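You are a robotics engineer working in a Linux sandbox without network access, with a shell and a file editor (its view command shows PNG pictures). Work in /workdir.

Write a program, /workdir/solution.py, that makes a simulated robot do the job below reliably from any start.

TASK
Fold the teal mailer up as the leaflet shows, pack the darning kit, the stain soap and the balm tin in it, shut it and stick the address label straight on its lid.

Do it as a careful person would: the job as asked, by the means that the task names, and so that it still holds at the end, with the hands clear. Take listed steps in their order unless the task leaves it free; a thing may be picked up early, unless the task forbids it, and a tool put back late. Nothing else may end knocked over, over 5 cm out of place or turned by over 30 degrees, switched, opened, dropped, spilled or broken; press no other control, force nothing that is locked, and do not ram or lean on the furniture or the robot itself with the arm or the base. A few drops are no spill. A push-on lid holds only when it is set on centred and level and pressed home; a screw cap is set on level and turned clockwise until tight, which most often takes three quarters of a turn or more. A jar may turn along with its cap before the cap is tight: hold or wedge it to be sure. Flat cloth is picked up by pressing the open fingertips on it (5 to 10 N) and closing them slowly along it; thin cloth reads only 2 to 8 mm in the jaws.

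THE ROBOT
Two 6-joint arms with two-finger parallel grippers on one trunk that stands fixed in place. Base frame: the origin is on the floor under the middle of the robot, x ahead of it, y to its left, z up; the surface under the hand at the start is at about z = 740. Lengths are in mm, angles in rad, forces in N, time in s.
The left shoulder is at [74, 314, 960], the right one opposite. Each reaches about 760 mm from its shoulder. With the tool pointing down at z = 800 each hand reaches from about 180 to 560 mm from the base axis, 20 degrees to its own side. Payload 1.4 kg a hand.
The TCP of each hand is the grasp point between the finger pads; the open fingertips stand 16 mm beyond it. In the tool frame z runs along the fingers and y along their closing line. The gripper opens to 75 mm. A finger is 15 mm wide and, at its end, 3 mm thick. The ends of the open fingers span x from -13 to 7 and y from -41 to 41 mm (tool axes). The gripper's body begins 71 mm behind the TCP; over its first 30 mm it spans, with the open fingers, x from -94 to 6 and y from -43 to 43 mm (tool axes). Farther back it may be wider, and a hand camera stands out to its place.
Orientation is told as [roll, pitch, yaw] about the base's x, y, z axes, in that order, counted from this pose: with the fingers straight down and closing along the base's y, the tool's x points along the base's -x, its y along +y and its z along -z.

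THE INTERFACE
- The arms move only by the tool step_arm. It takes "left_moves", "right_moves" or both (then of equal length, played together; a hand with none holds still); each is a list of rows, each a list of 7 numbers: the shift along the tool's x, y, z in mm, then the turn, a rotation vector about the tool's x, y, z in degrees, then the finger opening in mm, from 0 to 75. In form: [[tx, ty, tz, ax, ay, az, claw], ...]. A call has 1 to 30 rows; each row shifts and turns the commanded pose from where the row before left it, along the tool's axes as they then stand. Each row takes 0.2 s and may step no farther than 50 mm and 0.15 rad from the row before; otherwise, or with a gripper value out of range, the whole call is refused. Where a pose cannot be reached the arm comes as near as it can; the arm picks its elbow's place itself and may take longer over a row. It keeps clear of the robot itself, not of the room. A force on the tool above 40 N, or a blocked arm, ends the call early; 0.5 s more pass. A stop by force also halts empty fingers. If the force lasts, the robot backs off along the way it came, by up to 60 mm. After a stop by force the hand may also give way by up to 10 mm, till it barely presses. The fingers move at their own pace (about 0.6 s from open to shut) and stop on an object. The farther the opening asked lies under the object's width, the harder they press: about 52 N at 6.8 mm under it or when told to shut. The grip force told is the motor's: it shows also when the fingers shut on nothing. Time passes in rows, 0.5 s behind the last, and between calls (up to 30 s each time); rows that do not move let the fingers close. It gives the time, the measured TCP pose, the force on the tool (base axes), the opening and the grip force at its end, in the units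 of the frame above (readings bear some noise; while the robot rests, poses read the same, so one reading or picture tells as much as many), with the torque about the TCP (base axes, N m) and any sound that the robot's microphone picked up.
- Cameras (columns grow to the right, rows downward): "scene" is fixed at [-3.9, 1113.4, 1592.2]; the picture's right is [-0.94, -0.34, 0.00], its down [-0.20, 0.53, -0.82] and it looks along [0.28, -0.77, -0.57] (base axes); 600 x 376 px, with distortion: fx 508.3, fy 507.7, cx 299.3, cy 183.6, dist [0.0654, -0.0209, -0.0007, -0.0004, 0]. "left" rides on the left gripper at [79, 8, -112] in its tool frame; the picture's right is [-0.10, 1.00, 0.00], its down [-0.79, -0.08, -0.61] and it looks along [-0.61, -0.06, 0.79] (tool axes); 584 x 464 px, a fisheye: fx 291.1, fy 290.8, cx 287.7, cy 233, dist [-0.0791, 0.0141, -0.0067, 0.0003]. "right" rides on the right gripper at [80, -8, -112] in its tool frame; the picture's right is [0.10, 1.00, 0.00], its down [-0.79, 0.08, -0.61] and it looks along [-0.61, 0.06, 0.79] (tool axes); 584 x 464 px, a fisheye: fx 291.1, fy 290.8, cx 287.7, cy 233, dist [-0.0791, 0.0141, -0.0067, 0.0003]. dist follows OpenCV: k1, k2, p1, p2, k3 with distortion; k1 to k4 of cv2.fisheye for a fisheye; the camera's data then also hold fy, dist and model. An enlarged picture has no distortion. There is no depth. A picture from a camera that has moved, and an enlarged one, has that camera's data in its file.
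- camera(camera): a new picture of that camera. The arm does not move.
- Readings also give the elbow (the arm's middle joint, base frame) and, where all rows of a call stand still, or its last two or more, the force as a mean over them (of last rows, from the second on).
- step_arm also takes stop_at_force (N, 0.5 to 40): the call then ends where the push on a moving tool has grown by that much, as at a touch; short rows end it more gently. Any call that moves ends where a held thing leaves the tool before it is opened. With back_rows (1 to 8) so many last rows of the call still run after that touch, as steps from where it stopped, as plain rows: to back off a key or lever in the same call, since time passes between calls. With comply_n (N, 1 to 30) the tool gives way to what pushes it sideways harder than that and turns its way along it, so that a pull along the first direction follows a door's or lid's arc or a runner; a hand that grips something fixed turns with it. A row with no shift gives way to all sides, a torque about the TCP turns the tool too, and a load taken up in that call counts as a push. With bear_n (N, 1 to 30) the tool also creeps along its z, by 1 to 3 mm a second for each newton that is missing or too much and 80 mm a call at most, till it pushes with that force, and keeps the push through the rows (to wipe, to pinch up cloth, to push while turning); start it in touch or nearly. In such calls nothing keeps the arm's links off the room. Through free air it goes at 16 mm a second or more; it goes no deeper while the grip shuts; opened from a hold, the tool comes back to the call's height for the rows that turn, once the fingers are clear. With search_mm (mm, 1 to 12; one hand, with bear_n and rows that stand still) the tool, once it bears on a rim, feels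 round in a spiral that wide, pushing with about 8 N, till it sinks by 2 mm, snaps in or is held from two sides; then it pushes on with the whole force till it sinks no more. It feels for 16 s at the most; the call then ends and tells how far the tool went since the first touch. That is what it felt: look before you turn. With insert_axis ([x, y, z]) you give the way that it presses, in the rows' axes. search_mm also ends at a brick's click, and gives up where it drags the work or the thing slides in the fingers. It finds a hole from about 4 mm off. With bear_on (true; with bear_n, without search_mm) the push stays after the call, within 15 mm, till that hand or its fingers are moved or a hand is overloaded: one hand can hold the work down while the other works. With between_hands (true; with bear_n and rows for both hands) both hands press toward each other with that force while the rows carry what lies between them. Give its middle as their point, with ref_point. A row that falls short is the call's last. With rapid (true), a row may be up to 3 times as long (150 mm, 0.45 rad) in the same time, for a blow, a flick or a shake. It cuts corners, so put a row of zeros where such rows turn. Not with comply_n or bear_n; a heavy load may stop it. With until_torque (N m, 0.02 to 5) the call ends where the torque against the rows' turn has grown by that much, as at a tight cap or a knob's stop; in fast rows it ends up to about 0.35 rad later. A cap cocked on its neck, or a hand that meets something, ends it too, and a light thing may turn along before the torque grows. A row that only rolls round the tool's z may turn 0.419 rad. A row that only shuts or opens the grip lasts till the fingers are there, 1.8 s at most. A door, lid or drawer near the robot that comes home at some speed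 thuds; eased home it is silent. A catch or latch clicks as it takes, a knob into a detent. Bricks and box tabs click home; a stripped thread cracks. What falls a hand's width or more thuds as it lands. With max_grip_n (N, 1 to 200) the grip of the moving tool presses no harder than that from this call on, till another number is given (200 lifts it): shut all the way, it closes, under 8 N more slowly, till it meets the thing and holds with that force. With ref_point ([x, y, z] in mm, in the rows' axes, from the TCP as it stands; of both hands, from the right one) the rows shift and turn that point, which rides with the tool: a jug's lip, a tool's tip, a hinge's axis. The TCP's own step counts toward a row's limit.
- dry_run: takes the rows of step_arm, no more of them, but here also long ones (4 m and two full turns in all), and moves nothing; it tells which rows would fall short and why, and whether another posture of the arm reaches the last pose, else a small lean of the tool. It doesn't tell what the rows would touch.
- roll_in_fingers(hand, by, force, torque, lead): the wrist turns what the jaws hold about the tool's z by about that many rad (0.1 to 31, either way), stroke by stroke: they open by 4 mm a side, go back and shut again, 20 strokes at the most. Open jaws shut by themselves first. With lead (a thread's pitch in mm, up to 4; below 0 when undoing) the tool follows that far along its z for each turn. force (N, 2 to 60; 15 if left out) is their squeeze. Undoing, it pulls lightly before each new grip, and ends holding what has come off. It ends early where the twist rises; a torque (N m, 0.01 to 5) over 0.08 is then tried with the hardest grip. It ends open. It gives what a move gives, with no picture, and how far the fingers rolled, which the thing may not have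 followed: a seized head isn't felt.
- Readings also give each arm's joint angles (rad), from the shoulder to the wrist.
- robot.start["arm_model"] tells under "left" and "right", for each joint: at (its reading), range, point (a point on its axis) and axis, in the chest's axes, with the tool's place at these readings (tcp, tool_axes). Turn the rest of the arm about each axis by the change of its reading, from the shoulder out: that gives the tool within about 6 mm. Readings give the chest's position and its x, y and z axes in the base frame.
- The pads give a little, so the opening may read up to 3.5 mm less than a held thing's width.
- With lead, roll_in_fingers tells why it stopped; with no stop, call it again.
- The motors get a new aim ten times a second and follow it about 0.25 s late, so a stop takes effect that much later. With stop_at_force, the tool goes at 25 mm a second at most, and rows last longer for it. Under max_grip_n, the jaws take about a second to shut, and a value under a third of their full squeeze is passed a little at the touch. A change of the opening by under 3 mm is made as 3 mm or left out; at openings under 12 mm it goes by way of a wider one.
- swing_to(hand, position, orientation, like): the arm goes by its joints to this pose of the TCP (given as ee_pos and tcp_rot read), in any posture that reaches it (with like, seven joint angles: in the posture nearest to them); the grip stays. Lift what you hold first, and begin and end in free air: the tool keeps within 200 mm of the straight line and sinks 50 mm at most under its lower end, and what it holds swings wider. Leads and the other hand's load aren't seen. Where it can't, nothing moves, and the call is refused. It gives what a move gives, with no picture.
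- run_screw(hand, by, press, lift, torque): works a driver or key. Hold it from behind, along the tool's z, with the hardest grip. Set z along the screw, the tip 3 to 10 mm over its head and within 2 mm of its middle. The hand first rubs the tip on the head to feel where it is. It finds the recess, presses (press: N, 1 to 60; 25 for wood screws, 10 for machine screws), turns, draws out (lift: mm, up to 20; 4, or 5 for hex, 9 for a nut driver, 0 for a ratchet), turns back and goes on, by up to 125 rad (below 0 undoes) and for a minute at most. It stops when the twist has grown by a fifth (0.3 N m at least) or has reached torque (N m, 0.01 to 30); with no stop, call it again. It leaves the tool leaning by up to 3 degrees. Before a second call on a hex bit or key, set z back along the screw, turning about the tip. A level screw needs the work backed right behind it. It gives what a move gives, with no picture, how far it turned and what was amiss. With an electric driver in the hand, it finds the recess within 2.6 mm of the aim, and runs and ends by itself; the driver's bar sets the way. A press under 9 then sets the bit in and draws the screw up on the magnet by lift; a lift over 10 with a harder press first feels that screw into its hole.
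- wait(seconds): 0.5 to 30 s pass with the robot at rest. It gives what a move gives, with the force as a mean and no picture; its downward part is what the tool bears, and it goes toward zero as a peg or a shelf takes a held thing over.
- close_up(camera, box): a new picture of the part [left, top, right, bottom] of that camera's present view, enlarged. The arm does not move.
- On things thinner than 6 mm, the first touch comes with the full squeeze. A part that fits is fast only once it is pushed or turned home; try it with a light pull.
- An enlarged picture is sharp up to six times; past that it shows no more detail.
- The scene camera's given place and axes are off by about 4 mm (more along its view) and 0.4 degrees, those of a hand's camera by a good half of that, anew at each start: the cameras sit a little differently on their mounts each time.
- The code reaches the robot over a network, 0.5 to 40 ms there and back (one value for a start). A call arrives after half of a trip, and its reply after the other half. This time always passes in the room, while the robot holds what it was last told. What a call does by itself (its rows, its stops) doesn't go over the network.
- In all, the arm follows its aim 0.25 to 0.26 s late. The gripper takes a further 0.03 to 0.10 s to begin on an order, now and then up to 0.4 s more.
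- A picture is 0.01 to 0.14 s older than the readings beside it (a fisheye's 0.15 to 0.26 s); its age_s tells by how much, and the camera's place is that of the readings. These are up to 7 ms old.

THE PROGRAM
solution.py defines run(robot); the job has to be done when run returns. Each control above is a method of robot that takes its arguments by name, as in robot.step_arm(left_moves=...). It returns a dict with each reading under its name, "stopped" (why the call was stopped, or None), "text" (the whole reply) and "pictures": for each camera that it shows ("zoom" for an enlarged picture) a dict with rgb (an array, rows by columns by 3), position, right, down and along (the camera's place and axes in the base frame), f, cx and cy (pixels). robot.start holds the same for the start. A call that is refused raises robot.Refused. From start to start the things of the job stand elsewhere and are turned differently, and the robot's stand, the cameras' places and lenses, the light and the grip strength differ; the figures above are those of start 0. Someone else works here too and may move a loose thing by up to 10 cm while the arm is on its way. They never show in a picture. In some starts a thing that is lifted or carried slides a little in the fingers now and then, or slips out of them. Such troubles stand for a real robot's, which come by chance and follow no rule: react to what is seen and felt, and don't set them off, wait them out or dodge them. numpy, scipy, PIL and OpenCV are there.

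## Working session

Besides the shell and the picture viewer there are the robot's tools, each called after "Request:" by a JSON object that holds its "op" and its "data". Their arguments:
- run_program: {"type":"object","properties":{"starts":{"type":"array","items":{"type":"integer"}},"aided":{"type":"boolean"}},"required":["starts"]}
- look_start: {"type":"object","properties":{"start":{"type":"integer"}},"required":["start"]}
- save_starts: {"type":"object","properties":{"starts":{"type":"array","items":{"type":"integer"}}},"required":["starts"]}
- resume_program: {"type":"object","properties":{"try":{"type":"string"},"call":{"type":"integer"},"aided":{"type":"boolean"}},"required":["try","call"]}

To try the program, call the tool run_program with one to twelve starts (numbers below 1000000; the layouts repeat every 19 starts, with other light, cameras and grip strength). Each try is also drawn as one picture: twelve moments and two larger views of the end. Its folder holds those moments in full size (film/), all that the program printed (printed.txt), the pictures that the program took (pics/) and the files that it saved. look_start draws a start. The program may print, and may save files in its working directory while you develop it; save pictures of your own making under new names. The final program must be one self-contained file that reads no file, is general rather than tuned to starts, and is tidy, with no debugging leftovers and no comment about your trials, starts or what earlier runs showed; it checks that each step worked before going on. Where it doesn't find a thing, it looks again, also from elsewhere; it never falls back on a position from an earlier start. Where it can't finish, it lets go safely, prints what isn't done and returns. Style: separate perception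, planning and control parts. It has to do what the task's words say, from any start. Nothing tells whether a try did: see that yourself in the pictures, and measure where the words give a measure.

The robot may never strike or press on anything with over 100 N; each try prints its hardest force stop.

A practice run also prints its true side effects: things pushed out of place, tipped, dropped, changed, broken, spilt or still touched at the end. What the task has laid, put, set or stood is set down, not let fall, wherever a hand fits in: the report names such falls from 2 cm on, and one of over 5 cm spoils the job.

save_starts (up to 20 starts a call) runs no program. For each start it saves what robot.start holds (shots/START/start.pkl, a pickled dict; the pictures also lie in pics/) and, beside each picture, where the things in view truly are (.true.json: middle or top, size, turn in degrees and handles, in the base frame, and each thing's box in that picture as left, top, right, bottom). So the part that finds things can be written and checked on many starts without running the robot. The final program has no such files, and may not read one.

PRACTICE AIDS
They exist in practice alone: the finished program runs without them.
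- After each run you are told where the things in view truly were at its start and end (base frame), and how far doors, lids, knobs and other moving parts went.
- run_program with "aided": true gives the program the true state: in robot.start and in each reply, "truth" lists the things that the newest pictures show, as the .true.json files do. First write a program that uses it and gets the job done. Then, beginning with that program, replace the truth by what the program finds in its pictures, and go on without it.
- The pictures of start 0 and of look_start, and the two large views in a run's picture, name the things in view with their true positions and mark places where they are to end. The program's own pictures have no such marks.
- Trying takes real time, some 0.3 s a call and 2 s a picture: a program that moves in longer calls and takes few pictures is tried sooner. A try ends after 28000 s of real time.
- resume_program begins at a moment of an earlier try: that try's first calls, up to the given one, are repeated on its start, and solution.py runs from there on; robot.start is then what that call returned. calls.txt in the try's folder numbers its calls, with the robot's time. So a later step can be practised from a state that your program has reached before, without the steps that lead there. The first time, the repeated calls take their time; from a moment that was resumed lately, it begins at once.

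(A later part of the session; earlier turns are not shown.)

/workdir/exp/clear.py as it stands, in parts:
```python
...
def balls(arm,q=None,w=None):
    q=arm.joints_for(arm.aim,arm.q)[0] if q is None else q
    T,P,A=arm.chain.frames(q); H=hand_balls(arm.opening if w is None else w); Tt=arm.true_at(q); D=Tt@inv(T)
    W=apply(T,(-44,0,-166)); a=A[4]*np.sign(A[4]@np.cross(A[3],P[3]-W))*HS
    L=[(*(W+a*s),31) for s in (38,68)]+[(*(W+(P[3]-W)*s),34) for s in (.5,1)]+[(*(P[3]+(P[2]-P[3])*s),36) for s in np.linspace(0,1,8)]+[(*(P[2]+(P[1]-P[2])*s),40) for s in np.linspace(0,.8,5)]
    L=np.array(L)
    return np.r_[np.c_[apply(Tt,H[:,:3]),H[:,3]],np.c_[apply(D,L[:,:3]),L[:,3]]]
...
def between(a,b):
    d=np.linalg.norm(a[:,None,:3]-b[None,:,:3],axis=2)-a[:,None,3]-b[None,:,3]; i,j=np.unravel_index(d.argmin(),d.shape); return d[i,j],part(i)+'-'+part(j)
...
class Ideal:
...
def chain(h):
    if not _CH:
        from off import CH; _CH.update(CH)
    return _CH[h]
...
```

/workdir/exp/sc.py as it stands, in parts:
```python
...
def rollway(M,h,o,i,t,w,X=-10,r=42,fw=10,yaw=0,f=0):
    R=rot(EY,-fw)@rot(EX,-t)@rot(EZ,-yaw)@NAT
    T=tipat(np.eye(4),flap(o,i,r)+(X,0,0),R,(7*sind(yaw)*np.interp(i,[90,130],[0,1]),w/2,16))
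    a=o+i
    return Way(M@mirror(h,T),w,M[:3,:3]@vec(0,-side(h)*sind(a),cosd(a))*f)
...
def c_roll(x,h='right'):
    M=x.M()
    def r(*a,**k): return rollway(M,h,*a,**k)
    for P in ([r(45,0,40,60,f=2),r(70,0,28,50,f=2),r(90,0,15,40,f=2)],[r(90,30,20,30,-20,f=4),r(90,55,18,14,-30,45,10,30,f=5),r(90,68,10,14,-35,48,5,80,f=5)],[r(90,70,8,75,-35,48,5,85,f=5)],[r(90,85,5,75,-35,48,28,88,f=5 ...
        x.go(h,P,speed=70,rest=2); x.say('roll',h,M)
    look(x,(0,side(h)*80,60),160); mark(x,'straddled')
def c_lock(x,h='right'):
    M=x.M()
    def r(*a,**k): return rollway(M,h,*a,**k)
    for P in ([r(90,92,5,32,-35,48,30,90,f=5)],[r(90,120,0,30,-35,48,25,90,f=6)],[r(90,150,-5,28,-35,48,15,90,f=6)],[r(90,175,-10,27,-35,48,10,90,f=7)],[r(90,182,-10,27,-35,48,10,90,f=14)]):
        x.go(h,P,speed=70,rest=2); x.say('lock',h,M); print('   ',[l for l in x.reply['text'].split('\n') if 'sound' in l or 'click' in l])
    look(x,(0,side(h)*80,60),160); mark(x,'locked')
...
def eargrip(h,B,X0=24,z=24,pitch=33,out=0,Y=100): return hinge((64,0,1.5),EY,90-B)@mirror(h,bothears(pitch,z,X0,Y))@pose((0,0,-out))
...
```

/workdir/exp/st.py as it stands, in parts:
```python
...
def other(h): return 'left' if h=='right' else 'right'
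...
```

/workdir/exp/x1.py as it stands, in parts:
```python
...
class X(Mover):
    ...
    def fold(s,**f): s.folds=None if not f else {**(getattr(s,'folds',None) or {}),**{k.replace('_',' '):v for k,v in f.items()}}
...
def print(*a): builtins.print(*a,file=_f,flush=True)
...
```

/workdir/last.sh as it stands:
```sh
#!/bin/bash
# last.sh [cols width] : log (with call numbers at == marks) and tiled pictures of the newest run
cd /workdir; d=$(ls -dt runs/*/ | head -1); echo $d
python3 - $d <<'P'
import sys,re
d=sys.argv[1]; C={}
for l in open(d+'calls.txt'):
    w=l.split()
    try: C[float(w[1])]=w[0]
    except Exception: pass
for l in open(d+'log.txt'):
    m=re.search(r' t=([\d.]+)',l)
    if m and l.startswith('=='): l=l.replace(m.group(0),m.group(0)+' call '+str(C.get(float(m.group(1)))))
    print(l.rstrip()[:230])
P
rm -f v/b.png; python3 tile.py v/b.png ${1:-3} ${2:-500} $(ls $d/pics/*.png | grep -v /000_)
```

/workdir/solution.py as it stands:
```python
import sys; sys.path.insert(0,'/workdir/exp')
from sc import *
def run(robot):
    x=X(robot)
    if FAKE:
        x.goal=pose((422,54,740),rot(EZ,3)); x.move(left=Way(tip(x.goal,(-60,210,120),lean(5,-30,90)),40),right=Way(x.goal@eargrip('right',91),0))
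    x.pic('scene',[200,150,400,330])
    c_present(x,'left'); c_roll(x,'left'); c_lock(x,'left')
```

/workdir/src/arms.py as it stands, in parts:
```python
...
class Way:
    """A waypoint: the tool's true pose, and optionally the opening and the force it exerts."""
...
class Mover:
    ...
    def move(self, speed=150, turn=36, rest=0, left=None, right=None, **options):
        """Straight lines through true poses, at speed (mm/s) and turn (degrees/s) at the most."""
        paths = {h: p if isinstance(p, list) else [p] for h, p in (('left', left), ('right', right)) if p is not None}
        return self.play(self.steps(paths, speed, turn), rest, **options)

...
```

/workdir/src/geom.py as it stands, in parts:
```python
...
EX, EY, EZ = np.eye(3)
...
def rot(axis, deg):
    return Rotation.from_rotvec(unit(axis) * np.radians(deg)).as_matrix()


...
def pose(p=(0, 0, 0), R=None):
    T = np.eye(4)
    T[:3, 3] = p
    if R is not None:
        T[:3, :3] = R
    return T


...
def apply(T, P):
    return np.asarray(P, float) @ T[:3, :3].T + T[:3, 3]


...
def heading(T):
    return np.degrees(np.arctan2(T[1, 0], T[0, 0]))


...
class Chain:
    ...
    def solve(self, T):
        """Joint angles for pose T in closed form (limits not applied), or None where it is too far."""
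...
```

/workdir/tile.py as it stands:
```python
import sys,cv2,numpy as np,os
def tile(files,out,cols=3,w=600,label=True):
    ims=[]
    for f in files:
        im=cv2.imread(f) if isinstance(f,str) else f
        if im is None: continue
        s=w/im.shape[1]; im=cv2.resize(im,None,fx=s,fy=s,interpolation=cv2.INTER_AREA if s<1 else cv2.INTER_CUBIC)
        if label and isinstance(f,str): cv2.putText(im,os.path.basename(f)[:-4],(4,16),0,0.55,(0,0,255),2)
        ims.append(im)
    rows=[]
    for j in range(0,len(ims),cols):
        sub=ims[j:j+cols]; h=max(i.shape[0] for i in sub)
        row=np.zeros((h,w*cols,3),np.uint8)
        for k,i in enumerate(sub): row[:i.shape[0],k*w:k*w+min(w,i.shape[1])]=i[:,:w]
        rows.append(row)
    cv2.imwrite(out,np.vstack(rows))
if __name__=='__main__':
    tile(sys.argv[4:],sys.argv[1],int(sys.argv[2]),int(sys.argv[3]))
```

```bash
cd /workdir && cat > /tmp/d1.py <<'E'
import sys,os; os.chdir('/tmp/fake'); sys.path.insert(0,'/workdir/exp')
from sc import *
from clear import *
import builtins; print=builtins.print
for M in (pose((422,54,740),rot(EZ,3)),pose((400,0,740),rot(EZ,0)),pose((400,0,740),rot(EZ,-20)),pose((400,0,740),rot(EZ,20))):
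  print(M[:3,3],heading(M))
  for p in (20,33,45):
    R=M@eargrip('right',90,pitch=p); o=[]
    for a in ((90,92,5,32,-35,48,30,90),(90,120,0,30,-35,48,25,90),(90,150,-5,28,-35,48,15,90),(90,180,-5,27,-35,48,10,90),(90,120,10,30,-35,48,25,90),(90,150,5,28,-35,48,15,90)):
        w=rollway(M,'left',*a)
        B={h:balls(Ideal(chain(h)),chain(h).solve(T),ww) for h,T,ww in (('left',w.T,w.opening),('right',R,0))}
        d,n=between(B['left'],B['right']); o.append('%.0f'%d)
    print(p,o,[apply(inv(M),B[h][[-19,-16,-15+0],:3]).round().tolist() for h in B][0:0],[apply(inv(M),B[h][[-17,-16],:3]).round().tolist() for h in B])
E
python3 /tmp/d1.py
```

```text
[422.  54. 740.] 3.0000000000000004
20 ['50', '34', '12', '26', '55', '41'] [] [[[-69.0, 9.0, 217.0], [-48.0, -10.0, 224.0]], [[34.0, -81.0, 221.0], [58.0, -66.0, 230.0]]]
33 ['34', '7', '-10', '5', '43', '18'] [] [[[-69.0, 9.0, 217.0], [-48.0, -10.0, 224.0]], [[-11.0, -81.0, 219.0], [11.0, -66.0, 233.0]]]
45 ['25', '-7', '-29', '-6', '21', '-2'] [] [[[-69.0, 9.0, 217.0], [-48.0, -10.0, 224.0]], [[-50.0, -82.0, 207.0], [-31.0, -68.0, 226.0]]]
[400.   0. 740.] 0.0
20 ['50', '35', '12', '23', '55', '39'] [] [[[-72.0, 7.0, 216.0], [-52.0, -14.0, 224.0]], [[34.0, -82.0, 221.0], [59.0, -67.0, 230.0]]]
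33 ['31', '5', '-10', '4', '40', '17'] [] [[[-72.0, 7.0, 216.0], [-52.0, -14.0, 224.0]], [[-10.0, -82.0, 219.0], [12.0, -67.0, 233.0]]]
45 ['26', '-8', '-29', '-9', '21', '-4'] [] [[[-72.0, 7.0, 216.0], [-52.0, -14.0, 224.0]], [[-50.0, -82.0, 208.0], [-31.0, -68.0, 226.0]]]
[400.   0. 740.] -19.999999999999996
20 ['50', '36', '12', '17', '55', '35'] [] [[[-63.0, 21.0, 218.0], [-36.0, 10.0, 226.0]], [[25.0, -70.0, 218.0], [43.0, -46.0, 224.0]]]
33 ['37', '7', '-26', '-11', '29', '1'] [] [[[-63.0, 21.0, 218.0], [-36.0, 10.0, 226.0]], [[-20.0, -69.0, 213.0], [-5.0, -45.0, 222.0]]]
45 ['5', '-23', '-42', '-8', '9', '-5'] [] [[[-63.0, 21.0, 218.0], [-36.0, 10.0, 226.0]], [[-59.0, -69.0, 199.0], [-47.0, -44.0, 211.0]]]
[400.   0. 740.] 19.999999999999996
20 ['47', '37', '24', '25', '54', '37'] [] [[[-85.0, -1.0, 214.0], [-76.0, -29.0, 219.0]], [[38.0, -95.0, 223.0], [66.0, -90.0, 233.0]]]
33 ['17', '3', '-10', '3', '25', '12'] [] [[[-85.0, -1.0, 214.0], [-76.0, -29.0, 219.0]], [[-7.0, -95.0, 221.0], [18.0, -90.0, 237.0]]]
45 ['-1', '-20', '-22', '-1', '17', '10'] [] [[[-85.0, -1.0, 214.0], [-76.0, -29.0, 219.0]], [[-47.0, -95.0, 210.0], [-26.0, -91.0, 231.0]]]
```

```bash
cd /workdir && cat > /tmp/d1.py <<'E'
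import sys,os; os.chdir('/tmp/fake'); sys.path.insert(0,'/workdir/exp')
from sc import *
from clear import *
import builtins; print=builtins.print
M=pose((422,54,740),rot(EZ,3))
R=M@eargrip('right',90,pitch=33); BR=balls(Ideal(chain('right')),chain('right').solve(R),0)
for i,t in ((120,8),(150,0),(180,-4)):
  for yaw in (70,90,110):
    o=[]
    for fw in (0,10,20,30,40):
        w=rollway(M,'left',90,i,t,28,-35,48,fw,yaw); q=chain('left').solve(w.T)
        o.append('%.0f'%between(balls(Ideal(chain('left')),q,28),BR)[0])
    print(i,t,yaw,o)
E
python3 /tmp/d1.py
```

```text
120 8 70 ['-5', '-1', '20', '36', '48']
120 8 90 ['-6', '8', '29', '41', '51']
120 8 110 ['5', '23', '42', '54', '54']
150 0 70 ['-15', '-15', '1', '21', '38']
150 0 90 ['-16', '-5', '13', '29', '48']
150 0 110 ['-4', '10', '27', '45', '49']
180 -4 70 ['3', '-0', '11', '28', '44']
180 -4 90 ['2', '8', '22', '36', '56']
180 -4 110 ['12', '21', '36', '52', '65']
```

```bash
cd /workdir && python3 - <<'E'
s=open('/workdir/exp/sc.py').read()
import re
a=s.index("    for P in ([r(90,92,5,32"); b=s.index("\n",a)
s=s[:a]+"    for P in ([r(90,92,8,35,-32,46,32,95,f=5)],[r(90,120,8,35,-32,44,32,100,f=6)],[r(90,150,0,35,-32,42,30,100,f=6)],[r(90,175,-6,35,-32,40,29,100,f=7)],[r(90,182,-6,35,-32,40,29,100,f=14)]):"+s[b:]
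open('/workdir/exp/sc.py','w').write(s)
E
python3 fake.py
```

```text
ok 18 calls 30 s
```

Request:
{"op": "resume_program", "data": {"try": "042_start9", "call": 78, "aided": true}}

```text
start 9: the program ran to its end; ended at 271 s after 17 calls; force stops 0; side effects: care parcel left front ear is still touched; care parcel right back ear is still touched; care parcel front is still touched; care parcel right dust is still touched; picture: runs/043_start9/film.png
truly, at the start (base frame, mm): teal mailer middle [436.0, 37.0, 741.0], turned -104.0 degrees; darning kit middle [434.0, 381.0, 748.0], turned -53.0 degrees; teal mailer inside top [440.0, 36.0, 743.0], turned -104.0 degrees; stain soap middle [655.0, 276.0, 748.0], turned -172.0 degrees; balm tin middle [629.0, 367.0, 748.0], turned 85.0 degrees; address label middle [432.0, -355.0, 815.0], turned -90.0 degrees; teal mailer left front ear middle [373.0, 185.0, 741.0], turned to -0.0 degrees (shut 90.0, open 0.0); label feeder middle [470.0, -354.0, 777.0], turned -90.0 degrees; teal mailer left wall top middle [478.0, 207.0, 741.0], turned to 0.0 degrees (shut 90.0, open 0.0); teal mailer left inner wall middle [486.0, 243.0, 741.0], turned to 0.0 degrees (shut 90.0, open 0.0); teal mailer left outer wall middle [469.0, 171.0, 741.0], turned to 0.0 degrees (shut 90.0, open 0.0); teal mailer front wall middle [341.0, 60.0, 741.0], turned to 0.0 degrees (shut 90.0, open 0.0); teal mailer right inner wall middle [385.0, -168.0, 741.0], turned to 0.0 degrees (shut 90.0, open 0.0); teal mailer left back ear middle [560.0, 139.0, 741.0], turned to 0.0 degrees (shut 90.0, open 0.0); teal mailer right wall top middle [394.0, -133.0, 741.0], turned to 0.0 degrees (shut 90.0, open 0.0); teal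 mailer right front ear middle [311.0, -65.0, 741.0], turned to -0.0 degrees (shut 90.0, open 0.0)
truly, at the end (base frame, mm): teal mailer middle [442.0, 64.0, 741.0], turned -102.0 degrees; darning kit middle [434.0, 381.0, 748.0], turned -53.0 degrees; teal mailer inside top [446.0, 63.0, 743.0], turned -102.0 degrees; stain soap middle [655.0, 276.0, 748.0], turned -172.0 degrees; balm tin middle [629.0, 367.0, 748.0], turned 85.0 degrees; address label middle [432.0, -355.0, 815.0], turned -90.0 degrees; teal mailer left front ear middle [396.0, 204.0, 773.0], turned to 16.2 degrees (shut 90.0, open 0.0); teal mailer right back ear middle [453.0, -49.0, 773.0], turned to 74.4 degrees (shut 90.0, open 0.0); teal mailer right outer wall middle [412.0, -71.0, 742.0], turned to 0.0 degrees (shut 90.0, open 0.0); teal mailer right wall top middle [404.0, -107.0, 742.0], turned to 1.1 degrees (shut 90.0, open 0.0); teal mailer right front ear middle [364.0, -20.0, 785.0], turned to 92.6 degrees (shut 90.0, open 0.0); teal mailer left outer wall middle [471.0, 197.0, 748.0], turned to 10.2 degrees (shut 90.0, open 0.0); teal mailer left wall top middle [479.0, 232.0, 756.0], turned to 27.9 degrees (shut 90.0, open 0.0); teal mailer right inner wall middle [396.0, -143.0, 743.0], turned to 1.1 degrees (shut 90.0, open 0.0); teal mailer right lid wing middle [486.0, -66.0, 872.0], turned to -8.5 degrees (shut 90.0, open 0.0); teal mailer left inner wall middle [485.0, 257.0, 782.0], turned to 8.6 degrees (shut 90.0, open 0.0)
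truly, parts that move: teal mailer left front ear turns from 90 (shut) to 0 (open) degrees: -0 at the start, -0 to 98.1 on the way, 16.2 at the end; teal mailer left wall top turns from 90 (shut) to 0 (open) degrees: 0 at the start, 0 to 55.8 on the way, 27.9 at the end; teal mailer left inner wall turns from 90 (shut) to 0 (open) degrees: 0 at the start, 0 to 25 on the way, 8.6 at the end; teal mailer left outer wall turns from 90 (shut) to 0 (open) degrees: 0 at the start, 0 to 82.5 on the way, 10.2 at the end; teal mailer front wall turns from 90 (shut) to 0 (open) degrees: 0 at the start, 0 to 87.9 on the way, 67.5 at the end; teal mailer right inner wall turns from 90 (shut) to 0 (open) degrees: 0 at the start, 0 to 1.3 on the way, 1.1 at the end; teal mailer left back ear turns from 90 (shut) to 0 (open) degrees: 0 at the start, 0 to 88 on the way, 88 at the end; teal mailer right wall top turns from 90 (shut) to 0 (open) degrees: 0 at the start, 0 to 1.5 on the way, 1.1 at the end
```

```bash
cd /workdir && ./last.sh 4 400
```

```text
runs/043_start9/
rolled tip [  23.1 -107.1   32.7] err [-2.1 -2.2 -5.8] F [1.4 1.  0.1] w2.2 | [419.0, 51.0, 761.0] 3 t7 B=87.6 lo=0.6 lt=0.3 rbe=89 rfe=92.9 ri=1.3 ro=3.7 rt=1.5 rw=1.2
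height 46.5
under tip [ -5.1 178.4  51.7] err [-1.1  2.6 -2.8] F [ 1.5  0.2 -0.7] w75.0 | [419.0, 50.0, 760.0] 3 t7 lbe=79.5 lfe=74.1 lo=1.2 lt=0.5 rbe=89.2 rfe=92.9 ro=3.7 rt=1.5 rw=1.1
back tip [ 22.3 -99.4  21.7] err [-2.8  0.1 -1.5] F [-0.1 -0.9 11.8] w2.2 | [422.0, 55.0, 744.0] 4 t1 lbe=79.5 lfe=74.1 li=5.4 lo=12 lt=6 rbe=90.2 rfe=92.9 ro=1.3 rt=1.2 rw=1.1
== presented t=253.6 call 84 [422.0, 55.0, 744.0] 4 t1 lbe=79.5 lfe=74.1 li=5.4 lo=12 lt=6 rbe=90.2 rfe=92.9 ro=1.3 rt=1.2 rw=1.1
roll tip [-12.7  82.  124.1] err [-1.8 -4.8  0.4] F [-3.4  2.  -0.9] w40.2 | [422.0, 55.0, 744.0] 4 t2 lfe=87.3 li=5.5 lo=82.5 lt=11 lw=2.1 rbe=90.8 rfe=92.9 ro=1.6 rt=1.2 rw=1.1
roll tip [ 27.1  66.8 122.8] err [64.4 11.5 25.6] F [7.8 2.2 4.7] w20.2 | [439.0, 57.0, 741.0] -12 t0 L=-6.4 lfe=91.6 li=9.1 lt=19.7 lw=2.1 rbe=76.4 rfe=92.8 ri=1.2 rt=1.1
roll tip [-64.8  41.2  86.2] err [  7.1 -10.1  -6.1] F [ 3.2 -1.   1.1] w75.0 | [434.0, 57.0, 741.0] -9 t0 F=75.9 lfe=97.1 li=19.9 lt=55.8 rbe=78.6 rfe=92.7 ri=1.1 rt=1.1 rw=-6.4
roll tip [-66.1  43.7  62.1] err [ 2.  -5.3 -2.8] F [ 1.4 -0.4  2.8] w75.0 | [434.0, 57.0, 741.0] -9 t0 B=91.5 F=76.2 lfe=98.1 li=25 rbe=78.6 rfe=92.7 ri=1.1 rt=1.1 rw=-6.4
== straddled t=264.0 call 88 [434.0, 57.0, 741.0] -9 t0 B=91.5 F=76.2 lfe=98.1 li=25 rbe=78.6 rfe=92.7 ri=1.1 rt=1.1 rw=-6.4
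lock tip [-69.3  59.1  44.7] err [-21.3   5.7 -21.4] F [ 0.9 -0.8 -0.5] w35.5 | [434.0, 57.0, 742.0] -9 t0 F=76.2 lfe=88 lo=49.3 lt=28.4 rbe=78.7 rfe=92.7 ri=1.1 rt=1.1 rw=-6.4
    []
lock tip [-73.4  75.   23.9] err [-24.5  18.9 -19.9] F [-0.3 -0.5  1.3] w35.5 | [434.0, 57.0, 742.0] -9 t0 F=72.2 lfe=88 lo=49.3 lt=28.4 rbe=78.7 rfe=92.7 ri=1.1 rt=1.1 rw=-6.5
    []
lock tip [-68.   98.4  14.8] err [-19.1  28.4 -12.3] F [-1.6  1.2  1.5] w35.5 | [434.0, 57.0, 742.0] -9 t0 F=70.8 lfe=73.7 lo=49.3 lt=28.4 rbe=78.7 rfe=92.7 ri=1.1 rt=1.1 rw=-6.5
    []
lock tip [-59.3 112.   16.9] err [-10.9  25.3  -4.1] F [-0.5 -0.9 -0. ] w35.5 | [439.0, 60.0, 742.0] -11 t0 F=67.5 lbe=88 lfe=59.2 lo=36.3 lt=28.4 rbe=76.5 rfe=92.7 ri=1.1 rt=1.1
    []
lock tip [-66.5 151.2  24.1] err [-17.7  57.2   3.5] F [ 1.3 -2.8  0.5] w35.6 | [442.0, 64.0, 741.0] -12 t0 lfe=16.2 li=8.6 lo=10.2 lt=27.9 rbe=74.4 rfe=92.6 ri=1.1 rt=1.1 rw=-8.5
    []
== locked t=271.0 call 95 [442.0, 64.0, 741.0] -12 t0 lfe=16.2 li=8.6 lo=10.2 lt=27.9 rbe=74.4 rfe=92.6 ri=1.1 rt=1.1 rw=-8.5
```

View /workdir/v/b.png

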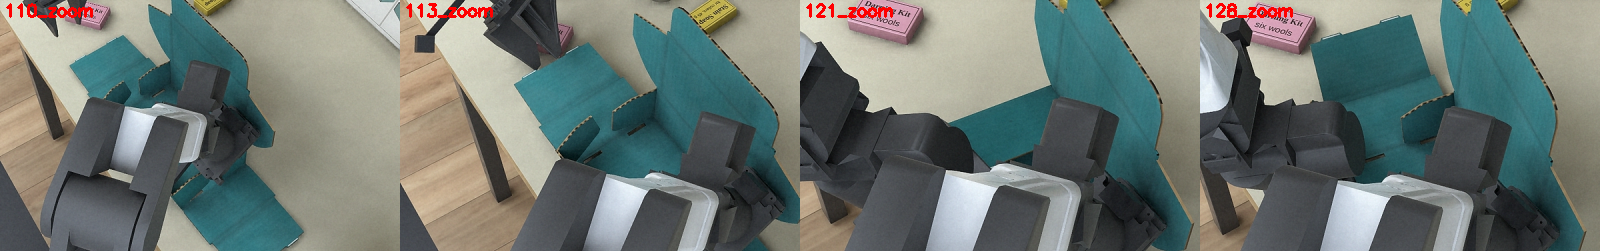

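```bash
cd /workdir && python3 - <<'E'
s=open('/workdir/exp/sc.py').read()
a=s.index("    for P in ([r(45,0,40,60,f=2)"); b=s.index("\n",a)
s=s[:a]+"    for P in ([r(45,0,40,75,f=2),r(70,0,28,75,f=2),r(90,0,20,75,f=2)],[r(90,30,22,75,-18,f=4),r(90,55,22,75,-25,45,10,10,f=5)],[r(90,68,15,75,-30,47,5,50,f=5),r(90,70,10,75,-32,47,5,88,f=5)],[r(90,85,8,75,-32,47,28,92,f=5)]):"+s[b:]
open('/workdir/exp/sc.py','w').write(s)
E
cat > solution.py <<'E'
import sys; sys.path.insert(0,'/workdir/exp')
from sc import *
def run(robot):
    x=X(robot)
    if FAKE:
        x.goal=pose((422,54,740),rot(EZ,3)); x.move(left=rollway(x.goal,'left',15,0,52,75),right=Way(x.goal@eargrip('right',91),0))
    x.pic('scene',[200,150,400,330])
    c_roll(x,'left'); c_lock(x,'left')
E
python3 fake.py
```

```text
[('c_roll', 60)] {'arms finger-wrist': 17.0}
ok 13 calls 20 s
```

Request:
{"op": "resume_program", "data": {"try": "043_start9", "call": 84, "aided": true}}

```text
start 9: the program ran to its end; ended at 271 s after 12 calls; force stops 0; side effects: care parcel right back ear is still touched; care parcel left inner is still touched; care parcel front is still touched; care parcel right dust is still touched; picture: runs/044_start9/film.png
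truly, at the start (base frame, mm): teal mailer middle [436.0, 37.0, 741.0], turned -104.0 degrees; darning kit middle [434.0, 381.0, 748.0], turned -53.0 degrees; teal mailer inside top [440.0, 36.0, 743.0], turned -104.0 degrees; stain soap middle [655.0, 276.0, 748.0], turned -172.0 degrees; balm tin middle [629.0, 367.0, 748.0], turned 85.0 degrees; address label middle [432.0, -355.0, 815.0], turned -90.0 degrees; teal mailer left front ear middle [373.0, 185.0, 741.0], turned to -0.0 degrees (shut 90.0, open 0.0); label feeder middle [470.0, -354.0, 777.0], turned -90.0 degrees; teal mailer left wall top middle [478.0, 207.0, 741.0], turned to 0.0 degrees (shut 90.0, open 0.0); teal mailer left inner wall middle [486.0, 243.0, 741.0], turned to 0.0 degrees (shut 90.0, open 0.0); teal mailer left outer wall middle [469.0, 171.0, 741.0], turned to 0.0 degrees (shut 90.0, open 0.0); teal mailer front wall middle [341.0, 60.0, 741.0], turned to 0.0 degrees (shut 90.0, open 0.0); teal mailer right inner wall middle [385.0, -168.0, 741.0], turned to 0.0 degrees (shut 90.0, open 0.0); teal mailer left back ear middle [560.0, 139.0, 741.0], turned to 0.0 degrees (shut 90.0, open 0.0); teal mailer right wall top middle [394.0, -133.0, 741.0], turned to 0.0 degrees (shut 90.0, open 0.0); teal mailer right front ear middle [311.0, -65.0, 741.0], turned to -0.0 degrees (shut 90.0, open 0.0)
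truly, at the end (base frame, mm): teal mailer middle [423.0, 62.0, 741.0], turned -91.0 degrees; darning kit middle [434.0, 381.0, 748.0], turned -53.0 degrees; stain soap middle [655.0, 276.0, 748.0], turned -172.0 degrees; balm tin middle [629.0, 367.0, 748.0], turned 85.0 degrees; address label middle [432.0, -355.0, 815.0], turned -90.0 degrees; teal mailer right back ear middle [456.0, -41.0, 774.0], turned to 84.8 degrees (shut 90.0, open 0.0); teal mailer right outer wall middle [420.0, -75.0, 742.0], turned to 0.0 degrees (shut 90.0, open 0.0); teal mailer left front ear middle [380.0, 164.0, 780.0], turned to 88.4 degrees (shut 90.0, open 0.0); teal mailer right front ear middle [377.0, -36.0, 780.0], turned to 92.7 degrees (shut 90.0, open 0.0); teal mailer left inner wall middle [424.0, 139.0, 816.0], turned to 30.6 degrees (shut 90.0, open 0.0); teal mailer left wall top middle [425.0, 175.0, 810.0], turned to 63.6 degrees (shut 90.0, open 0.0); teal mailer front wall middle [350.0, 63.0, 774.0], turned to 75.2 degrees (shut 90.0, open 0.0); teal mailer right wall top middle [420.0, -113.0, 742.0], turned to 1.0 degrees (shut 90.0, open 0.0); teal mailer left outer wall middle [425.0, 172.0, 775.0], turned to 79.4 degrees (shut 90.0, open 0.0); teal mailer right lid wing middle [487.0, -57.0, 873.0], turned to -0.7 degrees (shut 90.0, open 0.0); teal mailer left back ear middle [460.0, 162.0, 774.0], turned to 88.9 degrees (shut 90.0, open 0.0)
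truly, parts that move: teal mailer left front ear turns from 90 (shut) to 0 (open) degrees: -0 at the start, -0 to 136.1 on the way, 88.4 at the end; teal mailer left wall top turns from 90 (shut) to 0 (open) degrees: 0 at the start, 0 to 66.6 on the way, 63.6 at the end; teal mailer left inner wall turns from 90 (shut) to 0 (open) degrees: 0 at the start, 0 to 35 on the way, 30.6 at the end; teal mailer left outer wall turns from 90 (shut) to 0 (open) degrees: 0 at the start, 0 to 87.6 on the way, 79.4 at the end; teal mailer front wall turns from 90 (shut) to 0 (open) degrees: 0 at the start, 0 to 82.8 on the way, 75.2 at the end; teal mailer right inner wall turns from 90 (shut) to 0 (open) degrees: 0 at the start, 0 to 1.3 on the way, 1.3 at the end; teal mailer left back ear turns from 90 (shut) to 0 (open) degrees: 0 at the start, 0 to 89.4 on the way, 88.9 at the end; teal mailer right wall top turns from 90 (shut) to 0 (open) degrees: 0 at the start, 0 to 1.5 on the way, 1 at the end
```

```bash
cd /workdir && ./last.sh 4 400
```

```text
runs/044_start9/
roll tip [-13.9  66.3 132.3] err [-1.7 -4.6  1. ] F [-2.5  1.8 -1.1] w75.0 | [423.0, 55.0, 744.0] 4 t2 B=88.8 lfe=87.4 li=5.5 lo=83 lt=10.9 lw=2.1 rbe=90.3 rfe=92.9 ro=1.5 rt=1.2 rw=1.1
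roll tip [-27.4  37.1 116.9] err [6.  6.  0.1] F [0.6 3.6 5.4] w75.0 | [418.0, 51.0, 742.0] 6 t0 B=89.1 lfe=91.9 li=12.6 lt=24.1 lw=1.9 rbe=92.3 rfe=92.9 ro=0.7 rt=1.2 rw=1.1
roll tip [-16.   60.5 104.7] err [49.8  5.6 12.4] F [ 9.4 -0.1  3.1] w75.0 | [411.0, 23.0, 741.0] 4 t0 B=87.2 lbe=88 lfe=87.6 li=17.3 lo=76 lt=21.9 lw=-1.7 rbe=95.8 rfe=92.7 rt=1.1
roll tip [-59.4  45.7  67.4] err [ 5.4 -6.9  2.7] F [ 1.5 -1.   3.8] w75.0 | [410.0, 27.0, 741.0] 8 t0 B=88.7 F=66.8 lbe=87.3 lfe=89.6 li=35 lo=62.8 lt=66.6 rbe=98.4 rfe=92.7 rt=1
== straddled t=263.9 call 90 [410.0, 27.0, 741.0] 8 t0 B=88.7 F=66.8 lbe=87.3 lfe=89.6 li=35 lo=62.8 lt=66.6 rbe=98.4 rfe=92.7 rt=1
lock tip [-43.1  55.4  65.5] err [ 3.4  2.4 -1.5] F [1.  1.4 3.1] w35.5 | [410.0, 27.0, 741.0] 8 t0 B=88.7 F=70.5 lbe=88.9 lfe=122.7 li=32 lo=82.3 lt=64.8 rbe=98.4 rfe=92.7 rt=1
    []
lock tip [-40.   52.9  60.7] err [ 6.8 -2.2 15.6] F [-2.5 -0.3 13.4] w34.9 | [410.0, 27.0, 741.0] 8 t0 B=88.8 F=74.4 lbe=89.4 lfe=136.1 li=31.9 lo=87.6 lt=64.4 rbe=98.4 rfe=92.7 rt=1
    []
lock tip [-32.6  58.   64. ] err [ 14.  -10.3  35.6] F [-4.7 -1.6 19.6] w34.6 | [410.0, 27.0, 741.0] 8 t0 B=88.8 F=81.1 lbe=89.2 lfe=88.7 li=30.3 lo=85.7 lt=64.2 rbe=98.4 rfe=92.7 rt=1
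    []
lock tip [-30.1  61.8  65.6] err [ 16.1 -22.6  43.6] F [-8.  -3.6 21.3] w35.0 | [410.0, 27.0, 741.0] 8 t0 B=88.7 F=82.8 lbe=89.2 lfe=88.6 li=30.3 lo=84.9 lt=64.1 rbe=98.2 rfe=92.7 rt=1
    []
lock tip [-19.9 114.3  71.7] err [25.6 22.  49.6] F [-0.6 -8.8 19. ] w34.6 | [423.0, 62.0, 741.0] -1 t0 F=75.2 lbe=88.9 lfe=88.4 li=30.6 lo=79.4 lt=63.6 rbe=84.8 rfe=92.7 rt=1 rw=-0.7
    []
== locked t=270.6 call 96 [423.0, 62.0, 741.0] -1 t0 F=75.2 lbe=88.9 lfe=88.4 li=30.6 lo=79.4 lt=63.6 rbe=84.8 rfe=92.7 rt=1 rw=-0.7
```

```bash
cd /workdir && python3 - <<'E'
s=open('/workdir/exp/sc.py').read()
a=s.index("    for P in ([r(45,0,40,75,f=2)"); b=s.index("\n",a)
s=s[:a]+"    x.fold(back=90,front=76,**{h+' front ear':88,h+' back ear':88,other(h)+' front ear':88,other(h)+' back ear':90})\n    for P in ([r(30,0,46,75,-16,fw=20,f=2),r(45,0,40,75,-22,fw=24,f=2),r(70,0,28,75,-25,fw=24,f=2),r(90,0,20,75,-25,fw=24,f=2)],[r(90,30,22,75,-25,fw=24,f=4),r(90,55,22,75,-28,45,24,10,f=5)],[r(90,68,15,75,-30,47,16,50,f=5),r(90,70,10,75,-32,47,8,88,f=5)],[r(90,85,8,75,-32,47,28,92,f=5)]):"+s[b:]
open('/workdir/exp/sc.py','w').write(s)
E
python3 fake.py
```

```text
[('c_roll', 61)] {'right finger/right back ear': -2.0}
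[('c_roll', 61)] {'right finger/right back ear': -2.0}
[('c_roll', 61)] {'right finger/right back ear': -2.0}
[('c_roll', 61)] {'right finger/right back ear': -2.0}
[('c_lock', 67)] {'right finger/right back ear': -2.0}
[('c_lock', 67)] {'left finger/front': -3.0, 'right finger/right back ear': -2.0}
[('c_lock', 67)] {'left finger/front': -1.0, 'right finger/right back ear': -2.0}
[('c_lock', 67)] {'left finger/front': 2.0, 'right finger/right back ear': -2.0}
[('c_lock', 67)] {'right finger/right back ear': -2.0}
ok 13 calls 20 s
```

Request:
{"op": "resume_program", "data": {"try": "043_start9", "call": 84, "aided": true}}

```text
start 9: the program ran to its end; ended at 271 s after 12 calls; force stops 0; side effects: care parcel left front ear is still touched; care parcel right back ear is still touched; care parcel front is still touched; care parcel right dust is still touched; picture: runs/045_start9/film.png
truly, at the start (base frame, mm): teal mailer middle [436.0, 37.0, 741.0], turned -104.0 degrees; darning kit middle [434.0, 381.0, 748.0], turned -53.0 degrees; teal mailer inside top [440.0, 36.0, 743.0], turned -104.0 degrees; stain soap middle [655.0, 276.0, 748.0], turned -172.0 degrees; balm tin middle [629.0, 367.0, 748.0], turned 85.0 degrees; address label middle [432.0, -355.0, 815.0], turned -90.0 degrees; teal mailer left front ear middle [373.0, 185.0, 741.0], turned to -0.0 degrees (shut 90.0, open 0.0); label feeder middle [470.0, -354.0, 777.0], turned -90.0 degrees; teal mailer left wall top middle [478.0, 207.0, 741.0], turned to 0.0 degrees (shut 90.0, open 0.0); teal mailer left inner wall middle [486.0, 243.0, 741.0], turned to 0.0 degrees (shut 90.0, open 0.0); teal mailer left outer wall middle [469.0, 171.0, 741.0], turned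 to 0.0 degrees (shut 90.0, open 0.0); teal mailer front wall middle [341.0, 60.0, 741.0], turned to 0.0 degrees (shut 90.0, open 0.0); teal mailer right inner wall middle [385.0, -168.0, 741.0], turned to 0.0 degrees (shut 90.0, open 0.0); teal mailer left back ear middle [560.0, 139.0, 741.0], turned to 0.0 degrees (shut 90.0, open 0.0); teal mailer right wall top middle [394.0, -133.0, 741.0], turned to 0.0 degrees (shut 90.0, open 0.0); teal mailer right front ear middle [311.0, -65.0, 741.0], turned to -0.0 degrees (shut 90.0, open 0.0)
truly, at the end (base frame, mm): teal mailer middle [429.0, 60.0, 742.0], turned -90.0 degrees; darning kit middle [434.0, 381.0, 748.0], turned -53.0 degrees; teal mailer inside top [433.0, 60.0, 743.0], turned -90.0 degrees; stain soap middle [655.0, 276.0, 748.0], turned -172.0 degrees; balm tin middle [629.0, 367.0, 748.0], turned 85.0 degrees; address label middle [432.0, -355.0, 815.0], turned -90.0 degrees; teal mailer right back ear middle [463.0, -42.0, 774.0], turned to 85.7 degrees (shut 90.0, open 0.0); teal mailer left front ear middle [358.0, 188.0, 774.0], turned to 12.1 degrees (shut 90.0, open 0.0); teal mailer right outer wall middle [428.0, -77.0, 742.0], turned to 0.6 degrees (shut 90.0, open 0.0); teal mailer right front ear middle [378.0, -38.0, 783.0], turned to 92.9 degrees (shut 90.0, open 0.0); teal mailer right wall top middle [428.0, -115.0, 742.0], turned to 1.2 degrees (shut 90.0, open 0.0); teal mailer left outer wall middle [429.0, 198.0, 743.0], turned to 2.3 degrees (shut 90.0, open 0.0); teal mailer left wall top middle [429.0, 234.0, 746.0], turned to 31.9 degrees (shut 90.0, open 0.0); teal mailer right lid wing middle [493.0, -58.0, 873.0], turned to -0.9 degrees (shut 90.0, open 0.0); teal mailer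 left inner wall middle [430.0, 265.0, 766.0], turned to -1.0 degrees (shut 90.0, open 0.0); teal mailer right inner wall middle [428.0, -151.0, 744.0], turned to 1.2 degrees (shut 90.0, open 0.0)
truly, parts that move: teal mailer left front ear turns from 90 (shut) to 0 (open) degrees: -0 at the start, -0 to 74.1 on the way, 12.1 at the end; teal mailer left wall top turns from 90 (shut) to 0 (open) degrees: 0 at the start, 0 to 32 on the way, 31.9 at the end; teal mailer left inner wall turns from 90 (shut) to 0 (open) degrees: 0 at the start, -1 to 5.4 on the way, -1 at the end; teal mailer left outer wall turns from 90 (shut) to 0 (open) degrees: 0 at the start, 0 to 12 on the way, 2.3 at the end; teal mailer front wall turns from 90 (shut) to 0 (open) degrees: 0 at the start, 0 to 75.9 on the way, 70.8 at the end; teal mailer right inner wall turns from 90 (shut) to 0 (open) degrees: 0 at the start, 0 to 1.3 on the way, 1.2 at the end; teal mailer left back ear turns from 90 (shut) to 0 (open) degrees: 0 at the start, 0 to 79.7 on the way, 79.7 at the end; teal mailer right wall top turns from 90 (shut) to 0 (open) degrees: 0 at the start, 0 to 1.2 on the way, 1.2 at the end
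```

```bash
cd /workdir && ./last.sh 3 500
```

```text
runs/045_start9/
roll tip [-30.   60.8 134.8] err [ 0.1 -9.8  4.2] F [-2.2  1.3 -0.9] w75.0 | [421.0, 55.0, 743.0] 4 t1 B=89.7 F=75.9 lfe=74.1 lw=2.1 rbe=90.6 rfe=92.9 ri=1.3 ro=0.9 rt=1.2 rw=1.1
roll tip [-47.4  24.3 108. ] err [-7.4 -6.1 -6.3] F [-0.4  0.3  0.8] w75.0 | [421.0, 55.0, 743.0] 4 t1 B=89.8 F=75.9 lbe=79.7 lfe=74.1 rbe=90.6 rfe=92.9 ri=1.3 ro=0.8 rt=1.2 rw=1.1
roll tip [-73.1  47.6  81.8] err [-3.6 -6.7 -7.8] F [-1.1  0.8  0.1] w75.0 | [422.0, 55.0, 743.0] 4 t1 B=89.9 F=75.9 lbe=79.7 lfe=74.1 rbe=90.6 rfe=92.9 ri=1.3 ro=0.8 rt=1.2 rw=1.1
roll tip [-78.3  56.4  50.8] err [-12.3   3.3 -13.2] F [ 0.8 -0.6  0.2] w75.0 | [422.0, 55.0, 743.0] 4 t1 B=89.9 F=75.9 lbe=79.7 lfe=74.1 lo=2.1 rbe=90.6 rfe=92.9 ri=1.3 ro=0.8 rt=1.2 rw=1.1
== straddled t=264.1 call 90 [422.0, 55.0, 743.0] 4 t1 B=89.9 F=75.9 lbe=79.7 lfe=74.1 lo=2.1 rbe=90.6 rfe=92.9 ri=1.3 ro=0.8 rt=1.2 rw=1.1
lock tip [-64.2  60.   49.5] err [-16.4   6.7 -16.7] F [-0.5 -0.6  1.1] w35.0 | [422.0, 55.0, 743.0] 4 t1 B=90 F=75.9 lbe=79.7 lfe=74.1 lo=2.1 rbe=90.6 rfe=92.9 ri=1.3 ro=0.8 rt=1.2 rw=1.1
    []
lock tip [-69.6  81.7  25.2] err [-20.9  25.2 -18.6] F [-0.  -0.3  1.4] w35.0 | [422.0, 55.0, 742.0] 4 t0 B=90 F=74.2 lbe=79.7 lfe=74.1 lo=2.1 rbe=90.5 rfe=92.9 ri=1.3 ro=0.7 rt=1.2 rw=1.1
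    []
lock tip [-65.  102.3  17.1] err [-16.2  32.  -10. ] F [-0.8  1.5  1.5] w35.0 | [422.0, 55.0, 742.0] 4 t0 B=90.1 F=70.8 lbe=79.7 lfe=68.3 lo=2.2 lt=32 rbe=90.2 rfe=92.9 ro=0.7 rt=1.2 rw=1.1
    []
lock tip [-62.1 123.9  18.4] err [-13.5  36.4  -2.7] F [-0.7  1.3  1.1] w35.0 | [423.0, 56.0, 742.0] 3 t0 B=90.2 lbe=79.7 lfe=36.5 li=-1 lo=2.2 lt=32 rbe=89.3 rfe=92.9 ro=0.6 rt=1.2 rw=0.4
    []
lock tip [-60.5 160.4  29.6] err [-12.1  66.    8.6] F [ 2.8 -3.5 -0.1] w33.7 | [429.0, 60.0, 742.0] 0 t0 B=90.4 lfe=12.1 li=-1 lo=2.3 lt=31.9 rbe=85.7 rfe=92.9 ri=1.2 ro=0.6 rt=1.2 rw=-0.9
    []
== locked t=271.4 call 96 [429.0, 60.0, 742.0] 0 t0 B=90.4 lfe=12.1 li=-1 lo=2.3 lt=31.9 rbe=85.7 rfe=92.9 ri=1.2 ro=0.6 rt=1.2 rw=-0.9
```

```bash
cd /workdir && python3 - <<'E'
s=open('/workdir/exp/sc.py').read()
s=s.replace("for P in ([r(30,0,46,75,-16,fw=20,f=2),r(45,0,40,75,-22,fw=24,f=2),r(70,0,28,75,-25,fw=24,f=2),r(90,0,20,75,-25,fw=24,f=2)],","for P in ([r(25,0,52,75,-12,25,fw=14,f=2)],[r(38,0,46,75,-16,25,fw=20,f=2)],[r(52,0,40,75,-22,30,fw=24,f=2)],[r(70,0,28,75,-25,35,fw=24,f=2)],[r(90,0,20,75,-25,fw=24,f=2)],")
open('/workdir/exp/sc.py','w').write(s)
E
python3 fake.py | grep -v "ear': -2.0}"
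```

```text
ok 17 calls 24 s
```

Request:
{"op": "resume_program", "data": {"try": "043_start9", "call": 84, "aided": true}}

```text
start 9: the program ran to its end; ended at 275 s after 16 calls; force stops 0; side effects: care parcel front is still touched; care parcel right back ear is still touched; care parcel left inner is still touched; care parcel right dust is still touched; picture: runs/046_start9/film.png
truly, at the start (base frame, mm): teal mailer middle [436.0, 37.0, 741.0], turned -104.0 degrees; darning kit middle [434.0, 381.0, 748.0], turned -53.0 degrees; teal mailer inside top [440.0, 36.0, 743.0], turned -104.0 degrees; stain soap middle [655.0, 276.0, 748.0], turned -172.0 degrees; balm tin middle [629.0, 367.0, 748.0], turned 85.0 degrees; address label middle [432.0, -355.0, 815.0], turned -90.0 degrees; teal mailer left front ear middle [373.0, 185.0, 741.0], turned to -0.0 degrees (shut 90.0, open 0.0); label feeder middle [470.0, -354.0, 777.0], turned -90.0 degrees; teal mailer left wall top middle [478.0, 207.0, 741.0], turned to 0.0 degrees (shut 90.0, open 0.0); teal mailer left inner wall middle [486.0, 243.0, 741.0], turned to 0.0 degrees (shut 90.0, open 0.0); teal mailer left outer wall middle [469.0, 171.0, 741.0], turned to 0.0 degrees (shut 90.0, open 0.0); teal mailer front wall middle [341.0, 60.0, 741.0], turned to 0.0 degrees (shut 90.0, open 0.0); teal mailer right inner wall middle [385.0, -168.0, 741.0], turned to 0.0 degrees (shut 90.0, open 0.0); teal mailer left back ear middle [560.0, 139.0, 741.0], turned to 0.0 degrees (shut 90.0, open 0.0); teal mailer right wall top middle [394.0, -133.0, 741.0], turned to 0.0 degrees (shut 90.0, open 0.0); teal mailer right front ear middle [311.0, -65.0, 741.0], turned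 to -0.0 degrees (shut 90.0, open 0.0)
truly, at the end (base frame, mm): teal mailer middle [420.0, 72.0, 741.0], turned -90.0 degrees; darning kit middle [434.0, 381.0, 748.0], turned -53.0 degrees; stain soap middle [655.0, 276.0, 748.0], turned -172.0 degrees; balm tin middle [629.0, 367.0, 748.0], turned 85.0 degrees; address label middle [432.0, -355.0, 815.0], turned -90.0 degrees; teal mailer right back ear middle [455.0, -31.0, 774.0], turned to 84.0 degrees (shut 90.0, open 0.0); teal mailer left front ear middle [381.0, 172.0, 777.0], turned to 89.5 degrees (shut 90.0, open 0.0); teal mailer right outer wall middle [420.0, -65.0, 742.0], turned to 0.2 degrees (shut 90.0, open 0.0); teal mailer right front ear middle [382.0, -27.0, 776.0], turned to 92.8 degrees (shut 90.0, open 0.0); teal mailer left inner wall middle [419.0, 159.0, 777.0], turned to 67.9 degrees (shut 90.0, open 0.0); teal mailer front wall middle [353.0, 72.0, 775.0], turned to 85.2 degrees (shut 90.0, open 0.0); teal mailer left outer wall middle [419.0, 176.0, 776.0], turned to 89.2 degrees (shut 90.0, open 0.0); teal mailer right wall top middle [421.0, -103.0, 742.0], turned to 1.1 degrees (shut 90.0, open 0.0); teal mailer left wall top middle [419.0, 173.0, 809.0], turned to 94.8 degrees (shut 90.0, open 0.0); teal mailer right lid wing middle [486.0, -45.0, 873.0], turned to -2.6 degrees (shut 90.0, open 0.0); teal mailer left back ear middle [454.0, 172.0, 774.0], turned to 89.5 degrees (shut 90.0, open 0.0)
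truly, parts that move: teal mailer left front ear turns from 90 (shut) to 0 (open) degrees: -0 at the start, -0 to 98.7 on the way, 89.5 at the end; teal mailer left wall top turns from 90 (shut) to 0 (open) degrees: 0 at the start, 0 to 98.5 on the way, 94.8 at the end; teal mailer left inner wall turns from 90 (shut) to 0 (open) degrees: 0 at the start, 0 to 67.9 on the way, 67.9 at the end; teal mailer left outer wall turns from 90 (shut) to 0 (open) degrees: 0 at the start, 0 to 90.4 on the way, 89.2 at the end; teal mailer front wall turns from 90 (shut) to 0 (open) degrees: 0 at the start, 0 to 90.5 on the way, 85.2 at the end; teal mailer right inner wall turns from 90 (shut) to 0 (open) degrees: 0 at the start, 0 to 0 on the way, 0 at the end; teal mailer left back ear turns from 90 (shut) to 0 (open) degrees: 0 at the start, 0 to 90 on the way, 89.5 at the end; teal mailer right wall top turns from 90 (shut) to 0 (open) degrees: 0 at the start, 0 to 1.2 on the way, 1.1 at the end
```

```bash
cd /workdir && ./last.sh 3 500
```

```text
runs/046_start9/
roll tip [-21.2 171.7  72.8] err [-2.2 -0.3  3.4] F [-1.9  0.4 -0.6] w75.0 | [422.0, 55.0, 744.0] 4 t1 B=89.7 lbe=79.8 lfe=74.1 li=10.5 lo=16.2 lt=11.7 rbe=90 rfe=92.9 ro=1.2 rt=1.2 rw=1.1
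roll tip [-24.1 160.3  83.6] err [ 1.   2.3 -2. ] F [ 2.8  2.4 -2.8] w75.0 | [422.0, 56.0, 746.0] 4 t2 B=89.5 lbe=80.6 lfe=74.1 li=12.5 lo=19.8 lt=16.6 rbe=90.8 rfe=92.9 ro=2.4 rt=1.2 rw=1.1
roll tip [-32.9 139.4 104.9] err [-1.1 -2.   0.7] F [ 2.3  1.7 -1.6] w75.0 | [419.0, 55.0, 746.0] 6 t2 B=88.8 lfe=74.1 li=5.6 lo=41.2 lt=9.4 lw=2.1 rbe=92.3 rfe=92.9 ro=2.4 rt=1.2 rw=1.1
roll tip [-34.7 107.7 118.6] err [-2.4 -2.8 -1.3] F [-0.1  1.1 -2.2] w75.0 | [417.0, 53.0, 746.0] 7 t2 B=88.9 lfe=79.7 li=5.5 lo=59.8 lt=9.2 lw=2.1 rbe=93.4 rfe=92.9 ro=2.3 rt=1.2 rw=1.1
roll tip [-31.7  66.4 130.8] err [-1.5 -4.5  0.4] F [-2.5  2.  -0.6] w75.0 | [416.0, 53.0, 745.0] 7 t2 B=89 lfe=87.1 li=5.2 lo=81.9 lt=8.8 lw=2.1 rbe=93.8 rfe=92.9 ro=2 rt=1.2 rw=1.1
roll tip [-43.1  30.1 110.4] err [-3.3 -0.6 -3.9] F [-0.4  1.9  3.4] w75.0 | [413.0, 49.0, 742.0] 9 t0 B=89.4 F=75.9 lfe=93.1 li=13.2 lt=34.7 rbe=95 rfe=92.9 ro=0.7 rt=1.2 rw=1.1
roll tip [-67.4  51.8  85.2] err [ 1.8 -2.7 -4.4] F [-1.1  2.   1.3] w75.0 | [412.0, 48.0, 742.0] 10 t0 B=89.5 F=75.9 lfe=96.6 li=13.1 lo=90.4 lt=54 rbe=95.6 rfe=92.9 ro=0.7 rt=1.2 rw=1.1
roll tip [-62.8  51.6  62.8] err [ 2.3 -1.4 -1.7] F [1.8 0.3 3.3] w75.0 | [412.0, 48.0, 741.0] 10 t0 B=89.5 F=76.4 lbe=90 lfe=98.7 li=17.8 lo=90.4 lt=62.5 rbe=95.7 rfe=92.9 ro=0.7 rt=1.2
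== straddled t=267.7 call 94 [412.0, 48.0, 741.0] 10 t0 B=89.5 F=76.4 lbe=90 lfe=98.7 li=17.8 lo=90.4 lt=62.5 rbe=95.7 rfe=92.9 ro=0.7 rt=1.2
lock tip [-51.   59.7  59.2] err [-3.9  6.3 -7.4] F [0.2 2.8 2.2] w35.5 | [412.0, 49.0, 741.0] 10 t0 B=89.6 F=90.5 lbe=90 lfe=90 li=16.3 lo=90.3 lt=81.4 rbe=95.5 rfe=92.9 ro=0.5 rt=1.2
    []
lock tip [-51.4  67.2  37.7] err [-3.5 11.4 -6.7] F [ 1.3 -2.2  3.2] w35.5 | [412.0, 49.0, 741.0] 10 t0 B=89.6 F=90.5 lbe=89.6 lfe=89.6 li=33.6 lo=89.5 lt=98.5 rbe=95.5 rfe=92.9 ro=0.5 rt=1.2
    []
lock tip [-49.9  83.5  26.1] err [-1.9 14.1 -1.3] F [-0.2 -1.2  3.4] w35.0 | [414.0, 50.0, 741.0] 9 t0 B=89.8 F=86.6 lbe=89.5 lfe=89.5 li=60.7 lo=89.1 lt=98 rbe=94.4 rfe=92.9 ro=0.5 rt=1.2
    []
lock tip [-43.8  93.5  27.3] err [3.8 7.5 6.1] F [ 0.1 -4.   3. ] w35.0 | [417.0, 55.0, 741.0] 6 t0 F=85.8 lbe=89.5 lfe=89.5 li=64.6 lo=89.2 lt=97.3 rbe=91.3 rfe=92.8 ro=0.4 rt=1.2 rw=1.1
    []
lock tip [-38.5 121.4  34.4] err [ 8.7 29.  13.5] F [ 3.4 -9.2  2.2] w35.5 | [420.0, 72.0, 741.0] 0 t0 F=85.2 lbe=89.5 lfe=89.5 li=67.9 lo=89.2 lt=94.8 rbe=84 rfe=92.8 rt=1.1 rw=-2.6
    []
== locked t=275.0 call 100 [420.0, 72.0, 741.0] 0 t0 F=85.2 lbe=89.5 lfe=89.5 li=67.9 lo=89.2 lt=94.8 rbe=84 rfe=92.8 rt=1.1 rw=-2.6
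```

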